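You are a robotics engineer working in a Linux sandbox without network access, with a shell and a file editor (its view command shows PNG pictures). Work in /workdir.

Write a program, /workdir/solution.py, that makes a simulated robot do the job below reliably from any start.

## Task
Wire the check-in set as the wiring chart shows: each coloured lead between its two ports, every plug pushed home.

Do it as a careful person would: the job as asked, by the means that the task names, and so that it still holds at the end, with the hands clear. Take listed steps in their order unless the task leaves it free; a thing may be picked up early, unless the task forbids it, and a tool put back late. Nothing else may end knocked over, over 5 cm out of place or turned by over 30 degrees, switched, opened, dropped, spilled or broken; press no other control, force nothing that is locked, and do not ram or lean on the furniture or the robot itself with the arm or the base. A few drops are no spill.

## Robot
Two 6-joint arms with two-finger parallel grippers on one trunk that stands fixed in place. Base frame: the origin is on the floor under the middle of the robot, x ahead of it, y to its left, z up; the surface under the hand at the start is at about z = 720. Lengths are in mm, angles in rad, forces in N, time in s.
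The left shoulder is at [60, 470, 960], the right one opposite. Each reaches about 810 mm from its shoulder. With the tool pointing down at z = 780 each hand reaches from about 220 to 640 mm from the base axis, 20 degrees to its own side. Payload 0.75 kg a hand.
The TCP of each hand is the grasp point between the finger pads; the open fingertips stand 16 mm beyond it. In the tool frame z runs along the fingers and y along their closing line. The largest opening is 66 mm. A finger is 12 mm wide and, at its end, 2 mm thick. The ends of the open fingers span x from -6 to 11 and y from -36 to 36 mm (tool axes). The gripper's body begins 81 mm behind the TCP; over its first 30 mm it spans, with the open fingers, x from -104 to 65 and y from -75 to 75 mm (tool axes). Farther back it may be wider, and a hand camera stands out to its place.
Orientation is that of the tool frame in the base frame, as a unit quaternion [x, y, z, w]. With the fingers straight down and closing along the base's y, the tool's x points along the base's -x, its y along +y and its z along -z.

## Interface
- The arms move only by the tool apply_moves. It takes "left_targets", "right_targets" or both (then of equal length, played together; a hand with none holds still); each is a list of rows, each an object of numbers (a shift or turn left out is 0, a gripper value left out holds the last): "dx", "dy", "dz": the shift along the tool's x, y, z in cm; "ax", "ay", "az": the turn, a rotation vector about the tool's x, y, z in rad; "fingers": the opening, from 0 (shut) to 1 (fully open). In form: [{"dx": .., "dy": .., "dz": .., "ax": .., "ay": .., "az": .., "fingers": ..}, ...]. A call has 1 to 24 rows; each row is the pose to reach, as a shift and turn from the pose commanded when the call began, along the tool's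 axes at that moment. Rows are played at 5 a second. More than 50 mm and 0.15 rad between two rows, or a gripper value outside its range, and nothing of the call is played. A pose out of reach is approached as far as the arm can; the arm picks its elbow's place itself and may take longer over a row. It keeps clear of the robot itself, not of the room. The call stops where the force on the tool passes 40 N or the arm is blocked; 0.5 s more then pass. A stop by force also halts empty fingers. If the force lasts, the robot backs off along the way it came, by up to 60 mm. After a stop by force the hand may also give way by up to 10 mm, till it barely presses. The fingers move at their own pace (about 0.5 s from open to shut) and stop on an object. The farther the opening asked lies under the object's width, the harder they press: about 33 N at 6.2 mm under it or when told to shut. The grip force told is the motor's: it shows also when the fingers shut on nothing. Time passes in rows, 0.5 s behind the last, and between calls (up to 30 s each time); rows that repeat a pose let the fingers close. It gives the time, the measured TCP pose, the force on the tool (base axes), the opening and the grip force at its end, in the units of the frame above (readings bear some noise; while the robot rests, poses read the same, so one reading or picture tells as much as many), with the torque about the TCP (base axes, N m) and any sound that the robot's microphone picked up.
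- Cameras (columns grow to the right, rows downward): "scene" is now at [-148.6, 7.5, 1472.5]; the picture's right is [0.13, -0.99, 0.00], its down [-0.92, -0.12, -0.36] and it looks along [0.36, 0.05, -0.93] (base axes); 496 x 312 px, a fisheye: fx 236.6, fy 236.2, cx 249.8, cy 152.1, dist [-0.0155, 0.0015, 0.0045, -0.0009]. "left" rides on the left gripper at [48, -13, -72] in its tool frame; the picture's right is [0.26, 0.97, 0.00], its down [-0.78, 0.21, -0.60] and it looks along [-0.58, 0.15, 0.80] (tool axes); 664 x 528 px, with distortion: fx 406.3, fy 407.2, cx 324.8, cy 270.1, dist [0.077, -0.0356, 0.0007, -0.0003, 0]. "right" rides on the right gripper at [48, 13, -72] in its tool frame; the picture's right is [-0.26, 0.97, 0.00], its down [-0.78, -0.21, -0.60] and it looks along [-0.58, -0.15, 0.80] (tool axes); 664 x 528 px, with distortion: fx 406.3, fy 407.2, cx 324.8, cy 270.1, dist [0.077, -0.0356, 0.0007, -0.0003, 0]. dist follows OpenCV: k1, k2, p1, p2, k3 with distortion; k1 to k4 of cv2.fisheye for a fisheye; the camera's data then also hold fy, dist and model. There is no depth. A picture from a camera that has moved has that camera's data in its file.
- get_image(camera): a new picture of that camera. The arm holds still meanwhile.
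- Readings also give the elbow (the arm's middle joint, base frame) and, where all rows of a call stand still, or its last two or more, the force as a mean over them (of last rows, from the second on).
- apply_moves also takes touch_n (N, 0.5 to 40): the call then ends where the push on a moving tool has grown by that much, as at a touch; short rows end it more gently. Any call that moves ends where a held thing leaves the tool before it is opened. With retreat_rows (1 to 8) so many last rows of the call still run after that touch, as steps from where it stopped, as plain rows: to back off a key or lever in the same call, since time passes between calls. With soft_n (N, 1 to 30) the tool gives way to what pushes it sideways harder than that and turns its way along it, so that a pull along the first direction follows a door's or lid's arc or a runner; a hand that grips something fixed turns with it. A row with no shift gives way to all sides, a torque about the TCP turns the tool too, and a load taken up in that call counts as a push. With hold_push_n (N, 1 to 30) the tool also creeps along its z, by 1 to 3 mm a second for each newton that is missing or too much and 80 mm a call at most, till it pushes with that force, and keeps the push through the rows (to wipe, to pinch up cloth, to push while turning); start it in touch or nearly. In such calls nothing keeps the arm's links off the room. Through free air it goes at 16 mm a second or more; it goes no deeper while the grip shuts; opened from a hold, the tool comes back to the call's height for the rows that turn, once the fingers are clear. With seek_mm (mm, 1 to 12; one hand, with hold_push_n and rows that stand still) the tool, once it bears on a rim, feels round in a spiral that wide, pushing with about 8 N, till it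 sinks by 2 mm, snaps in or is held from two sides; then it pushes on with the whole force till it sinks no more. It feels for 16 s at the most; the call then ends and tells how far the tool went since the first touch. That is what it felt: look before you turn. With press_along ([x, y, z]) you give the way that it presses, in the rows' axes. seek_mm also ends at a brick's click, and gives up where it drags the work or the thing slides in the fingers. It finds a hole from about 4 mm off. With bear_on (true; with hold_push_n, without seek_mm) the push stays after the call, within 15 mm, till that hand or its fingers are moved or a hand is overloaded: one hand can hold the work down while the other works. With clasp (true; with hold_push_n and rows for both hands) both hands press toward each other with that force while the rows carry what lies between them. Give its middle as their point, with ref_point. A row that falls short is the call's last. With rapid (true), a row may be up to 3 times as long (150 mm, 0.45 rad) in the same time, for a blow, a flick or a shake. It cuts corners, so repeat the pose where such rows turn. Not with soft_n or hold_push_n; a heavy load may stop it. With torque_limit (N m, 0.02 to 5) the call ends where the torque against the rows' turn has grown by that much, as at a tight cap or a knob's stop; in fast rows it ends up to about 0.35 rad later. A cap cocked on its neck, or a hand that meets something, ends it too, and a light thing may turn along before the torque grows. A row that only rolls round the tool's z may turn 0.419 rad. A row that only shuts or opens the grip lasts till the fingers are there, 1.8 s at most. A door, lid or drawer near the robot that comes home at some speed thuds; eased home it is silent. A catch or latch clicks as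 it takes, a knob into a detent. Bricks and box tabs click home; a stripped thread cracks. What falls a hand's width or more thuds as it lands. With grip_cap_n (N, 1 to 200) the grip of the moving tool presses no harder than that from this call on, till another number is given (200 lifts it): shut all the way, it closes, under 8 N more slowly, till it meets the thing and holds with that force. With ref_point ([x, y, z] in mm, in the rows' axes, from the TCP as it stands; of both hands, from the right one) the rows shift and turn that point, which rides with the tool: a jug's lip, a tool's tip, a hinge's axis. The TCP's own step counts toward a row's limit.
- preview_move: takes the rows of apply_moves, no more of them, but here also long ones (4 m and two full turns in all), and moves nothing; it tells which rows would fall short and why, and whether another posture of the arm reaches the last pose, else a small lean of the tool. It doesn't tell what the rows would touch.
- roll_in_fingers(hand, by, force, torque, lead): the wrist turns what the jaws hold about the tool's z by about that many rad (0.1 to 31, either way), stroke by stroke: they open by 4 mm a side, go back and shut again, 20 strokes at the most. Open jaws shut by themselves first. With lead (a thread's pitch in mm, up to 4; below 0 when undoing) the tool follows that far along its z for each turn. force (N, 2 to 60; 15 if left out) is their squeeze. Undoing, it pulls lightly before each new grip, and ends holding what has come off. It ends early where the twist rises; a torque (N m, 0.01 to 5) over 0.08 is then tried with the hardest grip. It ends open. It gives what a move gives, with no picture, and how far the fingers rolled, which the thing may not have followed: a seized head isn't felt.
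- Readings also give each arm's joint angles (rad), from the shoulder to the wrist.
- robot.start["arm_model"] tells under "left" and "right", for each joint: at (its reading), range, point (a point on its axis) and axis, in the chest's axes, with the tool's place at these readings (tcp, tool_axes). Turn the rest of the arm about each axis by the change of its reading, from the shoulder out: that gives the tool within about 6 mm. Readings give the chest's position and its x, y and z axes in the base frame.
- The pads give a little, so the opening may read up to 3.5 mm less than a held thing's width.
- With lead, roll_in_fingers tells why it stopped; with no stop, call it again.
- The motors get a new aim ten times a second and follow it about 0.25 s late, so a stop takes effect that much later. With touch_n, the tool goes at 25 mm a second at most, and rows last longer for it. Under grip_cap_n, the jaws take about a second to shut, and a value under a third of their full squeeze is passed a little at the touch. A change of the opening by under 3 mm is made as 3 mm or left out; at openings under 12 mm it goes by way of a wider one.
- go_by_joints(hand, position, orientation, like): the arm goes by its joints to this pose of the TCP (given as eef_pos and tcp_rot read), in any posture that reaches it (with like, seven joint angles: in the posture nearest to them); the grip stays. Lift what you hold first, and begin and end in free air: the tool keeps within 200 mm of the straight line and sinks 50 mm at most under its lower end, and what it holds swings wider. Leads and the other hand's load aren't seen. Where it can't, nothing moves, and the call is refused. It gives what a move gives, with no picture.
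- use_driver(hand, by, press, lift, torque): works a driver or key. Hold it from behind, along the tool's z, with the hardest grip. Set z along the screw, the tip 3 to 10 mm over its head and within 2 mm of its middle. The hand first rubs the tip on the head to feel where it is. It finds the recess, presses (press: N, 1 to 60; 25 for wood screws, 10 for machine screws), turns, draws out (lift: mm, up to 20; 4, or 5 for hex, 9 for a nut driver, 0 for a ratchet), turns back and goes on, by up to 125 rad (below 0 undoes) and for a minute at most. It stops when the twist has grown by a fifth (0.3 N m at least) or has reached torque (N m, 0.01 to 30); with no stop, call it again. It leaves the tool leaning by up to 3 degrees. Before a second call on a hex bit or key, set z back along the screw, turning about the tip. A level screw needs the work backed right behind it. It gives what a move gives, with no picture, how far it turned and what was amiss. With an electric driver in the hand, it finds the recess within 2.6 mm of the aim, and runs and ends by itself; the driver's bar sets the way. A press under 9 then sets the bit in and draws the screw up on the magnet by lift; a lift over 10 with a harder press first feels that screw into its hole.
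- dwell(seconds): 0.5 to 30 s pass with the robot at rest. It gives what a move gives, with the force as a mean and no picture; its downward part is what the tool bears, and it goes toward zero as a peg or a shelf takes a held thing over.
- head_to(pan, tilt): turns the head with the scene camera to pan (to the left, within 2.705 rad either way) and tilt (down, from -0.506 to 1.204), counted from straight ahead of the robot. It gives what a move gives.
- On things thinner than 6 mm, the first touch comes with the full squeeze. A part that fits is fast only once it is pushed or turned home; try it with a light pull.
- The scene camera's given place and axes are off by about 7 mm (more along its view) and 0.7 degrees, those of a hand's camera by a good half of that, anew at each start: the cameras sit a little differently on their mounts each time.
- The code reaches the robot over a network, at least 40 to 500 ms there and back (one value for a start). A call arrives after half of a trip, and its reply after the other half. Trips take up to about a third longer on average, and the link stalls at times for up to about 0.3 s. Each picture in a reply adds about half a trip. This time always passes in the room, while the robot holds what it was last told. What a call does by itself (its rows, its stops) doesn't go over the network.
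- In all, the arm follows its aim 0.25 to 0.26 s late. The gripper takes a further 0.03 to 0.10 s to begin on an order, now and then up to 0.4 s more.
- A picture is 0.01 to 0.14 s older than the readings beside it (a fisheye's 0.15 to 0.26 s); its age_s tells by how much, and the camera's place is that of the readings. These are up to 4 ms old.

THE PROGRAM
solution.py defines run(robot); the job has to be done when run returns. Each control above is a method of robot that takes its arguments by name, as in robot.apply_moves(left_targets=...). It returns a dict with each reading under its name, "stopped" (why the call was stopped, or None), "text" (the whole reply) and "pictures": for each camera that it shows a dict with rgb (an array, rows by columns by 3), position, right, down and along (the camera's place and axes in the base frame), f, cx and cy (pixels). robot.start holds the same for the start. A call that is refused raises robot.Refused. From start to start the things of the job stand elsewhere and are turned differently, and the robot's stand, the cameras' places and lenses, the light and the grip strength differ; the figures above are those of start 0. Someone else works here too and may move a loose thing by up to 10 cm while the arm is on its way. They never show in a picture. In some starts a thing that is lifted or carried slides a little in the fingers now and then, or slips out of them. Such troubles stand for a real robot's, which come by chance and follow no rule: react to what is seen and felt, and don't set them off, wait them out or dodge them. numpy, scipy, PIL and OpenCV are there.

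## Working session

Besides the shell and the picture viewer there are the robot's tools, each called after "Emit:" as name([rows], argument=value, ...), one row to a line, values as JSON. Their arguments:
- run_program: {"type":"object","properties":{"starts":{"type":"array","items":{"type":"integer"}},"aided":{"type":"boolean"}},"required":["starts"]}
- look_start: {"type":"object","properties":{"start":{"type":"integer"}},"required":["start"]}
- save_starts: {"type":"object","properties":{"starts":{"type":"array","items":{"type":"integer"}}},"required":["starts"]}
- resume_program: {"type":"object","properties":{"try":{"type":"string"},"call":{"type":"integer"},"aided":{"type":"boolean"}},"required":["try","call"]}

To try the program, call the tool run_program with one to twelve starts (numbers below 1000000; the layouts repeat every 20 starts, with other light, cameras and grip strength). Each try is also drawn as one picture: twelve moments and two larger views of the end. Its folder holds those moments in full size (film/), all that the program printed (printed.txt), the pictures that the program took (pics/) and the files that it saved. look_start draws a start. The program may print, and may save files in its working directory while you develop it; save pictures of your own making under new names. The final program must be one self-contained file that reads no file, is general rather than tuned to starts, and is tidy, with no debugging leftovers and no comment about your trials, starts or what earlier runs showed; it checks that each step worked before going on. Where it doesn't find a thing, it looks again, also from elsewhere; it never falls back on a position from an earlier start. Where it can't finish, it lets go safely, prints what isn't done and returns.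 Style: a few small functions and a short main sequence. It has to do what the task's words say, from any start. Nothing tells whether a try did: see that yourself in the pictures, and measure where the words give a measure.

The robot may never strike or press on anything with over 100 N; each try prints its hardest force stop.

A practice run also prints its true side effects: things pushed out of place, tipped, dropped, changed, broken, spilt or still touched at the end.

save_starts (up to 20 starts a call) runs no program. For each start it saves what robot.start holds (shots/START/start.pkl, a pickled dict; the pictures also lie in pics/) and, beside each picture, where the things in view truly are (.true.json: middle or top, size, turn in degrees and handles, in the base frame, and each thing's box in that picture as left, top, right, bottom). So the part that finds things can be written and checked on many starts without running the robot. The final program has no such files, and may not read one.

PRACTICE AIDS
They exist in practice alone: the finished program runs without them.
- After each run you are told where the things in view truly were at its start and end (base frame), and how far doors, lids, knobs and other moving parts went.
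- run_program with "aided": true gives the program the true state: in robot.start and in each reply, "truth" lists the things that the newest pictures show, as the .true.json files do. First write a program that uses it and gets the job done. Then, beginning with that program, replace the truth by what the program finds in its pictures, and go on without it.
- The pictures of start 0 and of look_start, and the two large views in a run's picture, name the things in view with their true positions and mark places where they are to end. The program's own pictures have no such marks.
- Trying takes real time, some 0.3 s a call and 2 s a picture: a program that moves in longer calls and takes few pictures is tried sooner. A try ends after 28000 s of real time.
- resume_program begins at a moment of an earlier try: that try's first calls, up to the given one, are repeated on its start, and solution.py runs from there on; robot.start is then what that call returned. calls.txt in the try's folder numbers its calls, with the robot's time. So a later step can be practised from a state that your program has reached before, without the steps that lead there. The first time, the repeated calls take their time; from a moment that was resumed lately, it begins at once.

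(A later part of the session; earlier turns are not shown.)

```bash
cd /workdir; ls; wc -l src/*; cat src/a_head.py src/b_geom.py src/c_view.py
```

```text
dev
pics
runs
shots
solution.py
src
start0
tmp
   48 src/a_head.py
   48 src/b_geom.py
  121 src/c_view.py
   74 src/d_models.py
  134 src/e_arm.py
  269 src/f_plug.py
  161 src/g_hand.py
  356 src/h_hold.py
  234 src/i_job.py
 1445 total
"""Wire the check-in set: plug each coloured lead into the two ports that the chart gives it.

All poses are 4x4 matrices in the frame of the set: x runs into the boxes from their port
faces, y to the left from the computer's middle port, z up from the table. Lengths are in mm.
"""
import copy
from collections import Counter, namedtuple
from itertools import combinations, product

import cv2
import numpy as np
from scipy.ndimage import map_coordinates
from scipy.optimize import linear_sum_assignment
from scipy.spatial.transform import Rotation

Kind = namedtuple("Kind", "width height length nose_width nose_height nose_length")
USB_C = Kind(14.0, 11.0, 26.0, 8.4, 2.6, 6.0)
USB_A = Kind(16.9, 11.0, 27.8, 12.0, 4.5, 8.0)
LAN = Kind(15.9, 15.0, 25.8, 11.7, 8.0, 12.0)
DC = Kind(12.9, 12.0, 27.8, 5.5, 5.5, 8.0)
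Port = namedtuple("Port", "y kind")
PORTS = {
    "PRINTER": Port(288.5, USB_C),
    "KEY WRITER": Port(178.1, USB_C),
    "USB 1": Port(92.0, USB_A),
    "USB 2": Port(46.0, USB_A),
    "LAN 1": Port(0.0, LAN),
    "LAN 2": Port(-46.0, LAN),
    "DC IN": Port(-92.0, DC),
    "DOOR LOCKS": Port(-190.0, LAN),
    "POWER": Port(-304.0, DC),
}
CHART = {
    "green": ("USB 1", "PRINTER"),
    "orange": ("USB 2", "KEY WRITER"),
    "blue": ("LAN 2", "DOOR LOCKS"),
    "red": ("DC IN", "POWER"),
}
LEADS = {port: colour for colour, ports in CHART.items() for port in ports}
PORT_Z = 41.0
BEZEL = (26.3, 22.3)
HOLE_PLAY = 1.0
BOX_SIDES = ((361.5, 1, 42), (235.8, -1, 22), (-260.6, 1, 22), (-359.6, -1, 42))  # y, way it faces, height
BLUE_BOX = ((-2, -255, 10), (90, -128, 72))
TABLE_Z = 720.0

STICKING = np.array([5.5, 15, 9, 3, 3.5, 5]) / 1000  # rad that each joint's aim runs ahead before it follows
STIFFNESS = np.array([80, 80, 80, 50, 60, 30]) * 1000.0  # N mm per rad, of each joint

# ---------------------------------------------------------------- geometry

def pose(shift=(0, 0, 0), turn=(0, 0, 0)):
    matrix = np.eye(4)
    matrix[:3, :3] = cv2.Rodrigues(np.array(turn, float))[0]
    matrix[:3, 3] = shift
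    return matrix


def inverse(matrix):
    return np.linalg.inv(matrix)


def vector(matrix):
    """Shift and rotation vector of a pose."""
    return np.r_[matrix[:3, 3], Rotation.from_matrix(matrix[:3, :3]).as_rotvec()]


def nudged(matrix, step):
    """A pose moved by a shift and a rotation vector along its own axes."""
    return matrix @ pose(step[:3], step[3:6])


def apply(matrix, points):
    return np.asarray(points, float) @ matrix[:3, :3].T + matrix[:3, 3]


def unit(vectors):
    return vectors / (np.linalg.norm(vectors, axis=-1, keepdims=True) + 1e-12)


def jacobian(function, x):
    base = function(x)
    return base, np.array([(function(x + 1e-4 * e) - base) / 1e-4 for e in np.eye(len(x))]).T


def stroke(a, b, count, margin=0.12):
    """Edge samples along a line, each a point and a second one just ahead of it."""
    a, b = np.array(a, float), np.array(b, float)
    points = a + np.linspace(margin, 1 - margin, count)[:, None] * (b - a)
    return np.stack([points, points + 0.2 * unit(b - a)], axis=1)



def hand_pose(position, yaw=0.0, pitch=0.0):
    """The tool with its fingers down, leaning forward by pitch and turned by yaw."""
    return pose(position, (0, 0, yaw)) @ pose(turn=(0, np.pi - pitch, 0))

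# ---------------------------------------------------------------- pictures

class View:
    """One picture of a hand camera. Points are in the camera's frame."""

    def __init__(self, picture):
        self.rgb = picture["rgb"].astype(np.float32)
        self.lens = np.array([[picture["f"], 0, picture["cx"]], [0, picture["fy"], picture["cy"]], [0, 0, 1]])
        self.dist = np.array(picture["dist"], float)
        self.clear = np.zeros(self.rgb.shape[:2], np.uint8)
        self.clear[4:-4, 4:-4] = 1

    def project(self, points):
        k1, k2, p1, p2 = self.dist[:4]
        depth = np.maximum(points[..., 2], 1.0)
        x, y = points[..., 0] / depth, points[..., 1] / depth
        r2 = np.minimum(x * x + y * y, 1.6)
        gain = 1 + k1 * r2 + k2 * r2 * r2
        u = x * gain + 2 * p1 * x * y + p2 * (r2 + 2 * x * x)
        v = y * gain + 2 * p2 * x * y + p1 * (r2 + 2 * y * y)
        return np.stack([u, v], axis=-1) * np.diag(self.lens)[:2] + self.lens[:2, 2]

    def rays(self, pixels):
        flat = cv2.undistortPoints(np.array(pixels, float).reshape(-1, 1, 2), self.lens, self.dist)[:, 0]
        return np.c_[flat, np.ones(len(flat))]

    def cover(self, bodies, margin):
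        """A mask of what these convex bodies cover, each given by its corners."""
        mask = np.zeros_like(self.clear)
        for corners in bodies:
            if corners[:, 2].min() > 5:
                hull = cv2.convexHull(np.clip(self.project(corners), -5000, 5000).round().astype(np.int32))
                cv2.fillConvexPoly(mask, hull, 1)
                cv2.polylines(mask, [hull], True, 1, 2 * margin + 1)
        return mask

    def hiding(self, mask):
        """The same view, with these pixels marked as hidden."""
        view = copy.copy(self)
        view.clear = self.clear * (mask == 0)
        return view

    def without(self, bodies):
        return self.hiding(self.cover(bodies, 4))

    def scale(self, points):
        """Pixels to the mm at these points."""
        return self.lens[0, 0] / points[..., 2]

    def normals(self, edges):
        """Where edge samples lie in the picture, and the direction to their right."""
        pixels = self.project(edges)
        along = unit(pixels[:, 1] - pixels[:, 0])
        return pixels[:, 0], np.c_[-along[:, 1], along[:, 0]]


def sample(image, pixels, order=1):
    return map_coordinates(image, [pixels[..., 1], pixels[..., 0]], order=order)


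def rises(field, pixels, normals, reach):
    """The steepest rise of the field along each normal: how far off it is, and how steep."""
    steps = np.arange(-reach - 1, reach + 1.01, 0.5)
    values = sample(field, pixels[:, None] + steps[:, None] * normals[:, None])
    slope = values[:, 3:] - values[:, :-3]
    middle = (steps[3:] + steps[:-3]) / 2
    peak = (slope * (1 - 0.3 * (middle / reach) ** 2))[:, 1:-1].argmax(axis=1) + 1
    before, top, after = (slope[np.arange(len(peak)), peak + k] for k in (-1, 0, 1))
    offset = np.clip(0.25 * (before - after) / np.minimum(before - 2 * top + after, -1e-6), -0.5, 0.5)
    return middle[peak] + offset, np.where((top >= before) & (top >= after), top / 1.5, 0)


Fit = namedtuple("Fit", "step spread seen matched")


def fit_edges(view, field, place, edges, prior, reaches, floor, start):
    """Find the step for which the edges, put in the camera's frame by place(step), lie on rises
    of the field. edges(matrix) gives their samples; the field is higher to their right."""
    size = len(prior)
    weight = np.diag(np.r_[np.zeros(size), 8.0])
    weight[:size, :size] = inverse(prior)
    x = np.r_[start, 0.0]
    for reach in reaches:
        samples = edges(place(x[:size]))
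        pixels, normals = view.normals(apply(place(x[:size]), samples))
        offsets, steep = rises(field, pixels, normals, reach)
        found = pixels + offsets[:, None] * normals
        seen = sample(view.clear, pixels, 0) > 0
        usable = seen & (sample(view.clear, found, 0) > 0) & (steep > floor)

        def misses(y):
            gaps = view.project(apply(place(y[:size]), samples[:, 0])) - found
            return (gaps * normals).sum(axis=1) - y[size]  # the last unknown: bright areas bloom

        for scale in (reach / 2, reach / 4, reach / 6):
            miss, slopes = jacobian(misses, x)
            trust = usable / (1 + (miss / max(scale, 0.4)) ** 2) / max(scale, 0.6) ** 2
            information = (slopes.T * trust) @ slopes + weight
            x = x - np.linalg.solve(information, slopes.T @ (trust * miss) + weight @ x)
    tolerance = np.maximum(1.2, 0.4 * view.scale(apply(place(x[:size]), samples[:, 0])))
    return Fit(x[:size], inverse(information)[:size, :size], seen, usable & (abs(misses(x)) < tolerance))


def best_shift(view, field, edges, reach, cap):
    """The shift in pixels that lays the most edge samples on rises of the field."""
    pixels, normals = view.normals(edges)
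    smooth = cv2.GaussianBlur(field, (0, 0), 1.2)
    slope_v, slope_u = (g * view.clear for g in np.gradient(smooth))
    grid = np.stack(np.meshgrid(*[np.arange(-reach, reach + 1, 1.5)] * 2), axis=-1).reshape(-1, 2)
    at = pixels + grid[:, None]
    rise = sample(slope_u, at, 0) * normals[:, 0] + sample(slope_v, at, 0) * normals[:, 1]
    score = np.clip(rise / cap, -0.5, 1).sum(axis=1) * (1 - 0.15 * (grid ** 2).sum(axis=1) / reach ** 2)
    return grid[score.argmax()]


def step_for_shift(view, place, points, shift, prior):
    """The likeliest step that moves these points by so many pixels."""
    slopes = jacobian(lambda x: view.project(apply(place(x), points)).mean(axis=0), np.zeros(len(prior)))[1]
    return prior @ slopes.T @ np.linalg.solve(slopes @ prior @ slopes.T + 0.1 * np.eye(2), shift)
```

```bash
cd /workdir; cat src/f_plug.py
```

```text
# ---------------------------------------------------------------- the plugs
# A plug's frame lies in the middle of its body's front face, with x along the nose.

ROUNDING = 1.9
BOOT = (3.95, 2.75, 9.0)  # radius at the body, radius at the cord, length
TINTS = {"green": (-0.7, 1, -0.3), "orange": (1, -0.9, -0.3), "blue": (-0.7, -0.3, 1), "red": (1, -1.1, 0)}
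LYING = (4, 4, 0.6, 0.02, 0.03, 0.15)  # how far a plug on the table may be off a guess
FLAGS = {"green": 1, "blue": 2, "orange": 4, "red": 4}  # bits of a colour map; orange and red look alike
CORD = Kind(5.4, 5.4, 15.5, 0, 0, 0)  # a piece of cord, to be gripped like a plug
SAG = 0.22  # how steeply a cord sinks from its plug to the table
ROOMY = 5.0  # mm between the fingers and other leads that are ample
Plug = namedtuple("Plug", "colour kind pose quality")


def box_corners(low, high):
    return np.array([(x, y, z) for x in (low[0], high[0]) for y in (low[1], high[1]) for z in (low[2], high[2])])


def body_corners(kind, inset=0.0):
    half = np.array([0, kind.width, kind.height]) / 2
    return box_corners(-half - (kind.length, 0, 0) + inset, half - inset)


def boot_points(kind, extra=0.0):
    angle = np.linspace(0, 2 * np.pi, 10, endpoint=False)
    return np.array([(-kind.length - back, radius * np.cos(a), radius * np.sin(a))
                     for back, radius in ((0, BOOT[0]), (BOOT[2] + extra, BOOT[1])) for a in angle])


def plug_bodies(kind, in_camera, cord=8.0):
    """A plug's body, nose and boot with a piece of the cord, in the camera's frame."""
    half = np.array([0, kind.nose_width, kind.nose_height]) / 2
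    nose = box_corners(-half, half + (kind.nose_length, 0, 0))
    return [apply(in_camera, part) for part in (body_corners(kind), nose, boot_points(kind, cord))]


def outline(kind, in_camera):
    """Edge samples round the plug's body and along its boot, as the camera sees them."""
    corners = apply(in_camera, body_corners(kind, ROUNDING))
    flat = (corners[:, :2] / corners[:, 2:]).astype(np.float32)
    ring = corners[cv2.convexHull(flat, returnPoints=False)[:, 0]]
    strokes = []
    for a, b in zip(ring, np.roll(ring, -1, axis=0)):
        out = -ROUNDING * unit(np.cross(a, b))
        strokes.append(stroke(a + out, b + out, int(np.clip(np.linalg.norm(np.cross(b - a, unit(a))), 5, 14)), 0.05))
    body = np.concatenate(strokes)
    boot = apply(in_camera, boot_points(kind, 6) * [1, 1.3, 1.3])
    shade = cv2.convexHull((boot[:, :2] / boot[:, 2:]).astype(np.float32))
    strokes = [body[[cv2.pointPolygonTest(shade, tuple(p[:2] / p[2]), False) < 0 for p in body[:, 0]]]]
    root, end = apply(in_camera, [(-kind.length, 0, 0), (-kind.length - BOOT[2], 0, 0)])
    across = unit(np.cross(root, end))
    sides = np.concatenate([stroke(root - BOOT[0] * across, end - BOOT[1] * across, 6),
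                            stroke(end + BOOT[1] * across, root + BOOT[0] * across, 6)])
    full = apply(in_camera, body_corners(kind))
    shade = cv2.convexHull((full[:, :2] / full[:, 2:]).astype(np.float32))
    strokes.append(sides[[cv2.pointPolygonTest(shade, tuple(p[:2] / p[2]), False) < 0 for p in sides[:, 0]]])
    return apply(inverse(in_camera), np.concatenate(strokes))


def tint(view, colour):
    return view.rgb @ np.float32(TINTS[colour])


def fit_plug(view, colour, kind, in_camera, spread, reach):
    """Fit a plug's outline near a pose in the camera's frame; spread is how far it may be off."""
    field, prior = tint(view, colour), np.diag(np.square(spread))

    def place(step):
        return nudged(in_camera, step)

    edges = outline(kind, in_camera)
    shift = best_shift(view, field, apply(in_camera, edges), reach, 8)
    start = step_for_shift(view, place, edges[:, 0], shift, prior)
    return fit_edges(view, field, place, lambda matrix: outline(kind, matrix), prior, (10, 6, 4, 2), 3, start)


def closed(mask, size):
    return cv2.morphologyEx(mask, cv2.MORPH_CLOSE, np.ones((size, size)))


def grown(mask, size):
    return cv2.dilate(mask, np.ones((size, size)))


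def depth_in(mask):
    return cv2.distanceTransform(mask, cv2.DIST_L2, 5)


def pieces(mask, least):
    """The connected parts of a mask that have at least so many pixels."""
    _, labels, stats, _ = cv2.connectedComponentsWithStats(mask)
    return [labels == label for label in np.flatnonzero(stats[:, cv2.CC_STAT_AREA] >= least) if label]


class Table:
    """What one picture shows of the leads on the table in front of the board."""

    GRID = np.stack([*np.mgrid[-300:-2, -520:480], np.full((298, 1000), 6)], axis=-1).astype(float)

    def __init__(self, view, camera):
        self.view, self.to_camera = view, inverse(camera)
        self.pixels = view.project(apply(self.to_camera, self.GRID)).astype(np.float32)
        shown = self.from_above(view.clear) > 0
        grey = np.median(self.from_above(view.rgb)[shown][::10], axis=0) if shown.sum() > 500 else np.ones(3)
        self.rgb = cv2.GaussianBlur(view.rgb, (0, 0), 1.0) * np.float32(grey.mean() / grey)
        red, green, blue = np.moveaxis(self.rgb / (self.rgb.max(axis=2, keepdims=True) + 40), 2, 0)
        blue_box = view.cover([apply(self.to_camera, box_corners(*BLUE_BOX))], 2)
        self.masks = {"green": view.clear * (green - red - 2 * np.maximum(blue - green, 0) > 0.12),
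                      "blue": view.clear * (blue - np.maximum(red, green) > 0.2) * (1 - blue_box),
                      "orange": view.clear * (red - green - abs(green - blue) > 0.075)}
        self.leads = sum(FLAGS[colour] * mask for colour, mask in self.masks.items())
        self.views, self.distances = {}, {}
        for colour, mask in self.masks.items():
            others = grown(cv2.medianBlur(np.sign(self.leads & (7 - FLAGS[colour])), 3), 5)
            self.views[FLAGS[colour]] = view.hiding(others | blue_box * (colour == "blue"))
            self.distances[FLAGS[colour]] = depth_in(1 - mask) - depth_in(mask)

    def from_above(self, image):
        return cv2.remap(image, self.pixels, None, cv2.INTER_NEAREST)

    def shade(self, colour, pixels):
        """The true colour of some pixels of a mask; only their hue tells red from orange."""
        if colour != "orange" or not len(pixels):
            return colour
        hue, saturation, _ = cv2.cvtColor(pixels[None], cv2.COLOR_RGB2HSV)[0].T
        return "red" if np.median((hue[saturation >= np.median(saturation)] + 60) % 360) < 64.5 else colour

    def crossings(self):
        """The colours of the upper and the lower cord wherever two cross: the lower one shows in two pieces."""
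        masks = {colour: self.from_above(mask) for colour, mask in self.masks.items()}
        rgb, shown = self.from_above(self.rgb), self.from_above(self.view.clear)
        for pair in combinations(masks, 2):
            for zone in pieces(grown(grown(masks[pair[0]], 4) * grown(masks[pair[1]], 4), 13), 1):
                parts = {self.shade(colour, rgb[zone & (masks[colour] > 0)]): len(pieces(masks[colour] * zone, 8))
                         for colour in pair}
                if shown[zone].all() and sorted(parts.values()) == [1, 2]:
                    yield tuple(sorted(parts, key=parts.get))

    def plugs(self, ports):
        """The plugs in view that belong in any of these ports."""
        found = []
        for colour, mask in self.masks.items():
            thick = depth_in(closed(self.from_above(mask), 9) * closed(np.sign(self.from_above(self.leads)), 3))
            for _ in range(12):
                _, radius, _, (column, row) = cv2.minMaxLoc(thick)
                if radius < 4.8:
                    break
                cv2.circle(thick, (column, row), 16, 0, -1)
                found += self.plugs_at(colour, self.GRID[row, column], ports)
        return distinct(plug for plug in found if plug.quality > 0.48 and plug.pose[0, 3] < 0)

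    def rough_pose(self, colour, spot):
        """The pose near this spot at which a plug's outline and cord best follow the colour's mask."""
        kind, tries = LAN if colour == "blue" else USB_A, []
        view, mask = self.views[FLAGS[colour]], self.masks[colour]
        scale = view.scale(apply(self.to_camera, spot))
        grid = scale * np.mgrid[-8:9, -8:9].reshape(2, -1).T[:, None]
        axis = [(x, 0, 0) for gap in (15, 18, 21) for x in (-kind.length - gap, gap)]
        for yaw in np.arange(-12, 12) * np.pi / 12:
            guess = self.to_camera @ pose((*spot[:2], kind.height / 2), (0, 0, yaw)) @ pose((kind.length / 2, 0, 0))
            pixels, normals = view.normals(apply(guess, outline(kind, guess)))
            inside, outside = (pixels + grid + way * scale * normals for way in (2.2, -2.0))
            shown = sample(view.clear, inside, 0) * sample(view.clear, outside, 0)
            score = np.where(shown, sample(mask, inside, 0) > sample(mask, outside, 0), 0.4).mean(axis=1)
            score += sample(mask, view.project(apply(guess, axis)) + grid, 0) @ np.tile((0.04, -0.04), 3)
            tries.append((score.max(), grid[score.argmax(), 0], guess))
        _, shift, guess = max(tries, key=lambda entry: entry[0])
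        return nudged(guess, step_for_shift(view, lambda step: nudged(guess, step), [(-kind.length / 2, 0, 0)],
                                            shift, np.diag([99.0, 99, 0, 0, 0, 0])))

    def plugs_at(self, colour, spot, ports):
        """A fit at this spot for each kind of plug that it may be."""
        view, guess, plugs = self.views[FLAGS[colour]], self.rough_pose(colour, spot), []
        body = view.cover([apply(guess, body_corners(DC, 2))], 0) * self.masks[colour]
        colour = self.shade(colour, self.rgb[body > 0])
        kinds = {PORTS[port].kind for port in ports if LEADS[port] == colour}
        for kind, back in product(kinds, (0, 7)):  # a shiny nose may look like a part of the body
            start = guess @ pose((-back, 0, 0))
            fit = fit_plug(view, colour, kind, start, LYING, 3)
            quality = fit.matched.mean() / (0.5 + 0.5 * fit.seen.mean())
            plugs.append(Plug(colour, kind, inverse(self.to_camera) @ nudged(start, fit.step), quality))
        return plugs

    def misfit(self, colour, points):
        """How badly each point fits the middle of a cord of this colour."""
        view, in_camera = self.views[FLAGS[colour]], apply(self.to_camera, points)
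        pixels = view.project(in_camera)
        off = sample(self.distances[FLAGS[colour]], pixels) / view.scale(in_camera) + CORD.width / 2
        unseen = 8 + 8 * sample(self.view.clear, pixels, 0)  # more behind another lead than out of view
        return np.where(sample(view.clear, pixels, 0), np.minimum(off ** 2, 20), unseen)


def distinct(plugs):
    """The best fit of each plug."""
    kept = []
    for plug in sorted(plugs, key=lambda plug: -plug.quality):
        if all(np.linalg.norm(middle(plug) - middle(other)) > (24 if other.colour == plug.colour else 12) for other in kept):
            kept.append(plug)
    return kept


def middle(plug):
    return apply(plug.pose, (-plug.kind.length / 2, 0, 0))


def heading(way):
    return np.arctan2(way[1], way[0])


def footing(plug):
    """A level frame on the table under a plug's face."""
    return pose((*plug.pose[:2, 3], 0), (0, 0, heading(plug.pose[:, 0])))


def spine(plug):
    """Balls that fill a plug and its boot, each as its middle and its radius."""
    along = np.arange(plug.kind.nose_length, -plug.kind.length - BOOT[2] - 3, -3)
    radii = np.where((-plug.kind.length + 3 < along) & (along < -3), plug.kind.width / 2 + 1, BOOT[0])
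    return np.c_[apply(plug.pose, np.outer(along, (1, 0, 0))), radii]


def course(plug, tables):
    """Balls along a plug's half of its cord: the smoothest line that keeps to its colour in the pictures."""
    lines = apply(plug.pose, [[(-plug.kind.length - BOOT[2], 0, 0)]])
    yaws, costs = np.array([heading(plug.pose[:, 0])]), np.zeros(1)
    for _ in range(32):
        parents, turns = np.mgrid[:len(lines), -5:6].reshape(2, -1)
        yaws = yaws[parents] + 0.06 * turns
        points = lines[parents, -1] - 6 * np.c_[np.cos(yaws), np.sin(yaws), np.full(len(yaws), SAG)]
        points[:, 2] = np.maximum(points[:, 2], CORD.width / 2)
        costs = costs[parents] + 0.6 * turns ** 2 + sum(table.misfit(plug.colour, points) for table in tables)
        order = costs.argsort()
        firsts = np.unique(np.c_[points / 1.5, yaws / 0.12][order].round(), axis=0, return_index=True)[1]
        kept = order[np.sort(firsts)[:120]]
        lines, yaws, costs = np.concatenate([lines[parents[kept]], points[kept, None]], axis=1), yaws[kept], costs[kept]
    return np.c_[lines[0], np.full(lines.shape[1], CORD.width / 2)]


Landing = namedtuple("Landing", "along across height opening")


def landings(kind):
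    """Where the fingertips may come down, measured from the grasp, each with its drawback in mm of room:
    astride the plug, astride its cord, shut before its nose, or shut just above it."""
    for along, play in product(range(-16, 37, 4), (16, 9)):
        yield Landing(along, 0, 0, kind.width + play), 0.05 * abs(along) + 0.7 * (along < 0) + 0.8 * (play < 16)
    for along in range(-42, -23, 6):
        yield Landing(along, 0, 0, 14), 3.2
    for across in range(-24, 25, 6):
        yield Landing(kind.length + kind.nose_length + 3, across, 0, 0), 2.4 + 0.03 * abs(across)
    for along, across in product((-12, -6, 0, 6), range(-12, 13, 4)):
        yield Landing(along, across, max(kind.height + 1, 12), 0), 3.6 + 0.03 * np.hypot(along, across)


def gap(balls, kind, landing, slide=0.0):
    """How far these balls keep from the fingertips and the space between them, which slide so far back."""
    middle_x = 15.5 - kind.length + landing.along - slide / 2
    gaps = abs(balls[:, :2] - (middle_x, landing.across)) - (6 + abs(slide) / 2, landing.opening / 2 + 2)
    return (np.linalg.norm(np.maximum(gaps, 0), axis=1) - balls[:, 3]).min(initial=ROOMY)


def room(plug, others, landing=Landing(0, 0, 0, 30)):
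    """How far other leads keep from the fingertips on their way down, and then along the table to the grasp."""
    balls = np.c_[apply(inverse(footing(plug)), others[:, :3]), others[:, 3]]
    tops, bottoms = balls[:, 2] + balls[:, 3], balls[:, 2] - balls[:, 3]
    opened = Landing(landing.along, 0, 0, plug.kind.width + 6)
    return min(gap(balls[tops > landing.height - 1], plug.kind, landing),
               gap(balls[bottoms < landing.height + 5], plug.kind, opened, landing.along))
```

```bash
cd /workdir; cat src/i_job.py
```

```text
# ---------------------------------------------------------------- the job

PITCHES = np.radians([30, 25, 35, 20, 16])  # how far the hand may lean back over a plug that it pushes
UPRIGHT = np.radians([8, 0])  # leans that only serve to move a plug on the table
VIEWS = ((-170, 120, 10), (-205, 180, -10), (-130, 120, -5))  # x, z and lean of the hand in a search
SNAPPED, UNSURE = 5.0, 1.5  # mm by which a plug may seem to stand out, if it was heard to go home or not
Way = namedtuple("Way", "direct merit arm pitch")
Step = namedtuple("Step", "cost plug port direct")


def find_set(arm):
    """Calibrate an arm's camera, and find the ports with it."""
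    y = 50 if arm.side == "left" else -120
    for shift, height, pitch in ((0, 0, 0), (50, 30, 0.2), (-50, -20, -0.2), (100, 0, 0.1)):
        arm.go((340, y + shift, 830 + height), pitch, opening=66)
        arm.calibrate()
        if arm.agreement > 0.8:
            break
    for shift, height, pitch in ((0, 0, 0.35), (60, 30, 0.25), (-60, -20, 0.45), (120, 20, 0.35), (-120, 20, 0.35)):
        arm.go((330, y + shift, 860 + height), pitch)
        if arm.agreement > 0.55 and arm.tracker.acquire(arm.picture().without(arm.fingers()), arm.angles):
            return True
    return False


def threat(plug, port):
    """How near the lead from a port will hang to a lying plug: from 0 to 1, which is right over it."""
    y, far = (PORTS[name].y for name in (port, mate(port)))
    angle = np.linspace(0, 1.57, 40)
    course = np.c_[-150 * np.sin(angle) - 30, (y + far + (y - far) * np.cos(angle) ** 0.6) / 2]
    return max(0.0, 1 - np.linalg.norm(course - middle(plug)[:2], axis=1).min() / 40)


def mate(port):
    return next(other for other in CHART[LEADS[port]] if other != port)


class Job:
    def __init__(self, robot):
        self.arms = Arm(robot, "left"), Arm(robot, "right")
        self.active = None
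        self.seated, self.tries, self.misses, self.over = set(), Counter(), Counter(), Counter()
        self.plugs, self.tables, self.dice = [], [], np.random.default_rng(0)
        for arm in self.arms:
            arm.park()

    def use(self, arm):
        """Give an arm the room in front of the set."""
        if self.active not in (None, arm):
            self.active.park()
        self.active = arm
        return arm

    def arm_for(self, tool):
        return self.use(max(self.arms, key=lambda arm: min(arm.ease(tool), 0.05) + 0.03 * (arm is self.active)))

    def open_ports(self):
        return [port for port in LEADS if port not in self.seated]

    def search(self):
        """Find the loose plugs, and which lead lies over which. Where some are missing, look again from elsewhere."""
        ports, found, self.tables = self.open_ports(), [], []
        sway = 37 * sum(self.tries.values()) % 60 - 30
        for round_, (x, z, lean) in enumerate(VIEWS):
            places = [y for y in np.arange(-380, 400, 110) + sway + 45 * round_
                      if y < 385 and (round_ or any(abs(y - PORTS[port].y) < 140 for port in ports))]
            for y in places[::-1] if self.active is self.arms[0] else places:
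                tool = hand_pose((x, y, z), 0, np.radians(lean))
                arm = self.arm_for(tool)
                arm.move(tool, opening=66, pace=35)
                table = look_at_table(arm, self.seated)
                self.tables.append(table)
                self.over.update(table.crossings())
                found += table.plugs(ports)
            self.plugs = distinct(found)
            self.plugs = [plug for plug, _ in self.pairs()]
            if len(self.plugs) == len(ports) and (round_ or self.tries):
                break

    def pairs(self):
        """The loose plugs, each with the port that it goes to."""
        pairs = []
        for colour, kind in {plug[:2] for plug in self.plugs}:
            ports = [port for port in self.open_ports() if (LEADS[port], PORTS[port].kind) == (colour, kind)]
            plugs = [plug for plug in self.plugs if plug[:2] == (colour, kind)][:len(ports)]
            ways = [[(middle(plug)[1] - PORTS[port].y) ** 2 for port in ports] for plug in plugs]
            pairs += [(plugs[a], ports[b]) for a, b in zip(*linear_sum_assignment(ways))]
        return pairs

    def hurdles(self, plug, port):
        """How many loose plugs lie on a plug's way whose cords it would get wound round: its lead's
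        other one, and those of leads that lie on top of it."""
        low, high = sorted((middle(plug)[1], PORTS[port].y))
        return sum(other.colour == plug.colour or self.over[other.colour, plug.colour] > self.over[plug.colour, other.colour]
                   for other in self.plugs if other is not plug and low < middle(other)[1] < high)

    def ways(self, plug, port):
        """Each arm and lean with which a plug can be taken, the best first: those that also reach the port."""
        ways = []
        for arm, pitch in product(self.arms, np.r_[PITCHES, UPRIGHT]):
            grasp = grasp_pose(plug, pitch)
            ease = arm.ease(grasp) if clear(grasp, plug.kind.width + 12, self.seated) else -1
            if ease > 0:
                at_port = arm.ease(port_pose(port) @ inverse(plug.pose) @ grasp) if pitch in PITCHES else -1
                merit = min(ease, 0.15) + np.clip(at_port, 0, 0.15) - abs(pitch - PITCHES[0]) / 6
                ways.append(Way(at_port > 0, merit, arm, pitch))
        return sorted(ways, key=lambda way: way[:2], reverse=True)

    def steps(self, plug, port):
        """What can be done with a plug: put it into its port, or else lay it in a better place. Those steps
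        are cheapest that tangle nothing, that hang no cord over a loose plug, and that finish a lead."""
        covers = sum(threat(other, port) for other in self.plugs if other is not plug)
        at_risk = max((threat(plug, other) for other in self.open_ports() if other != port), default=0)
        cost = 200 * self.hurdles(plug, port) + 25 * self.tries[port] - 25 * at_risk - 35 * (mate(port) in self.seated)
        direct = any(way.direct for way in self.ways(plug, port))
        yield Step(cost + (100 * covers if direct else 50 * covers + 15), plug, port, direct)
        if not self.tries[port]:
            yield Step(cost + 180 - 100 * at_risk, plug, port, False)

    def others(self, plug):
        """Balls that fill the other plugs near this one, and their cords."""
        near = [other for other in self.plugs + seated_plugs(self.seated)
                if other is not plug and abs(other.pose[1, 3] - plug.pose[1, 3]) < 200]
        return np.concatenate([np.zeros((0, 4)), *map(spine, near), *(course(other, self.tables) for other in near)])

    def take(self, plug, port):
        """Pick a plug up in the best way that has room. If there is none, or that has failed twice,
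        draw it elsewhere. Gives the hold or None, and whether the hand can reach the port with it."""
        others = self.others(plug)
        for direct, _, arm, pitch in self.ways(plug, port) if self.misses[port] < 2 else ():
            landing = choose_landing(arm, plug, others, pitch, self.seated)
            if landing:
                hold = pick_up(self.use(arm), plug, landing, pitch, self.seated)
                self.misses[port] += not hold
                return hold, direct
        self.misses[port] = 0
        self.draw_out(plug, port, others)
        return None, False

    def draw_out(self, plug, port, others):
        """Draw a plug by its cord, away from the boxes and to where it has room."""
        back = np.clip(-75 - plug.pose[0, 3], -60, 20)
        shift = max((np.array([back, side, 0]) for side in (-30, 0, 30) if side or back < -25),
                    key=lambda way: room(plug._replace(pose=pose(way) @ plug.pose), others)
                    - abs(plug.pose[1, 3] + way[1] - PORTS[port].y) / 30)
        line, options = course(plug, self.tables)[2:20, :3], []
        for count, (ahead, spot, behind) in enumerate(zip(line, line[1:], line[2:])):
            piece = plug._replace(kind=CORD, pose=pose((*spot[:2], CORD.height / 2), (0, 0, heading(ahead - behind))))
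            cost = count / 4 + self.dice.uniform(0, self.tries[port] - 1)  # so that no two tries are alike
            options += [(cost + drawback - room(piece, others, landing), piece, landing)
                        for landing, drawback in landings(CORD) if not landing.along]
        for (_, piece, landing), pitch, arm in product(sorted(options, key=lambda entry: entry[0]), (0.5, 0.3, 0.1), self.arms):
            tool = grasp_pose(piece, pitch)
            if can_land(arm, piece, landing, pitch, self.seated) and min(arm.ease(tool), arm.ease(pose(shift) @ tool)) > 0:
                return drag(self.use(arm), piece, landing, pitch, shift, self.seated)

    def free_spot(self, hold, plug, port):
        """A place on the table away from the leads, from which a plug can be taken straight to its port."""
        taken, corner = np.sign(np.max([table.from_above(table.leads) for table in self.tables], axis=0)), Table.GRID[0, 0, :2]
        ends = apply(plug.pose, [(0, 0, 0), (-90, 0, 0)])[:, :2] - corner
        cv2.line(taken, *np.int32(ends[:, ::-1]).tolist(), 0, 28)
        free, spots = depth_in(1 - taken), []
        for x, y, yaw in product(range(-105, -40, 15), range(-110, 111, 10), (0, -0.4, 0.4)):
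            laid = plug._replace(pose=pose((x, PORTS[port].y + y, plug.kind.height / 2), (0, 0, yaw)))
            row, column = np.int32(middle(laid)[:2] - corner)
            space = min(free[row - 15:row + 15, column].min(), 25)
            at_risk = max(threat(laid, other) for other in LEADS if other != port)
            spots.append((0.15 * abs(y) - 0.1 * x + 10 * abs(yaw) - space + 40 * at_risk, laid))
        for _, laid in sorted(spots, key=lambda entry: entry[0]):
            tool = hold.tool_for(laid.pose)
            if (clear(tool, plug.kind.width + 14, self.seated) and hold.arm.ease(tool) > 0
                    and any(way.direct for way in self.ways(laid, port))):
                return laid.pose
        return plug.pose

    def review(self, arm, port, slack):
        """Look whether a port's plug is home. If it hangs out by more than slack, take it anew and push."""
        self.seated.discard(port)
        for _ in range(3):
            plug = look_at_port(arm, port, self.seated, slack)
            if plug is None:
                return
            if plug.pose[0, 3] > -slack:
                self.seated.add(port)
                return
            pitch = max(PITCHES, key=lambda lean: min(arm.ease(grasp_pose(plug, lean)), 0.03))
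            hold = take_in_port(arm, plug, port, pitch, self.seated)
            if hold and hold.push_home():
                slack = SNAPPED

    def review_all(self, ports, slack):
        for port in sorted(ports, key=lambda port: PORTS[port].y, reverse=self.active is self.arms[0]):
            self.review(self.arm_for(before_port(port)), port, slack)

    def advance(self):
        """Seat one more plug, or make way for one."""
        self.search()
        steps = [step for pair in self.pairs() for step in self.steps(*pair)]
        if not steps:
            self.tries[None] += 3
            self.review_all(self.open_ports(), UNSURE)
            return
        _, plug, port, direct = min(steps, key=lambda step: step.cost)
        self.tries[port] += 1
        hold, reaches = self.take(plug, port)
        if hold and direct and reaches and hold.insert(port):
            self.review(hold.arm, port, SNAPPED if hold.push_home() else UNSURE)
        elif hold:
            hold.put_down(self.free_spot(hold, plug, port))

    def recheck(self):
        """Look at the seated plugs again, after one was heard to come out and when all seem to be in."""
        if any(arm.popped for arm in self.arms):
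            for arm in self.arms:
                arm.popped = False
            self.review_all(self.seated, UNSURE)
        if not self.open_ports():
            self.review_all(LEADS, SNAPPED)


def run(robot):
    job = Job(robot)
    try:
        if all(find_set(job.use(arm)) for arm in job.arms):
            while job.open_ports() and sum(job.tries.values()) < 30:
                job.advance()
                job.recheck()
    except robot.Refused as refusal:
        print(f"Stopped, as a move was refused: {refusal}")
        let_go(job.active, USB_A)
    job.use(None)
    print(f"Not plugged in: {', '.join(job.open_ports())}" if job.open_ports() else "All leads are plugged in.")
```

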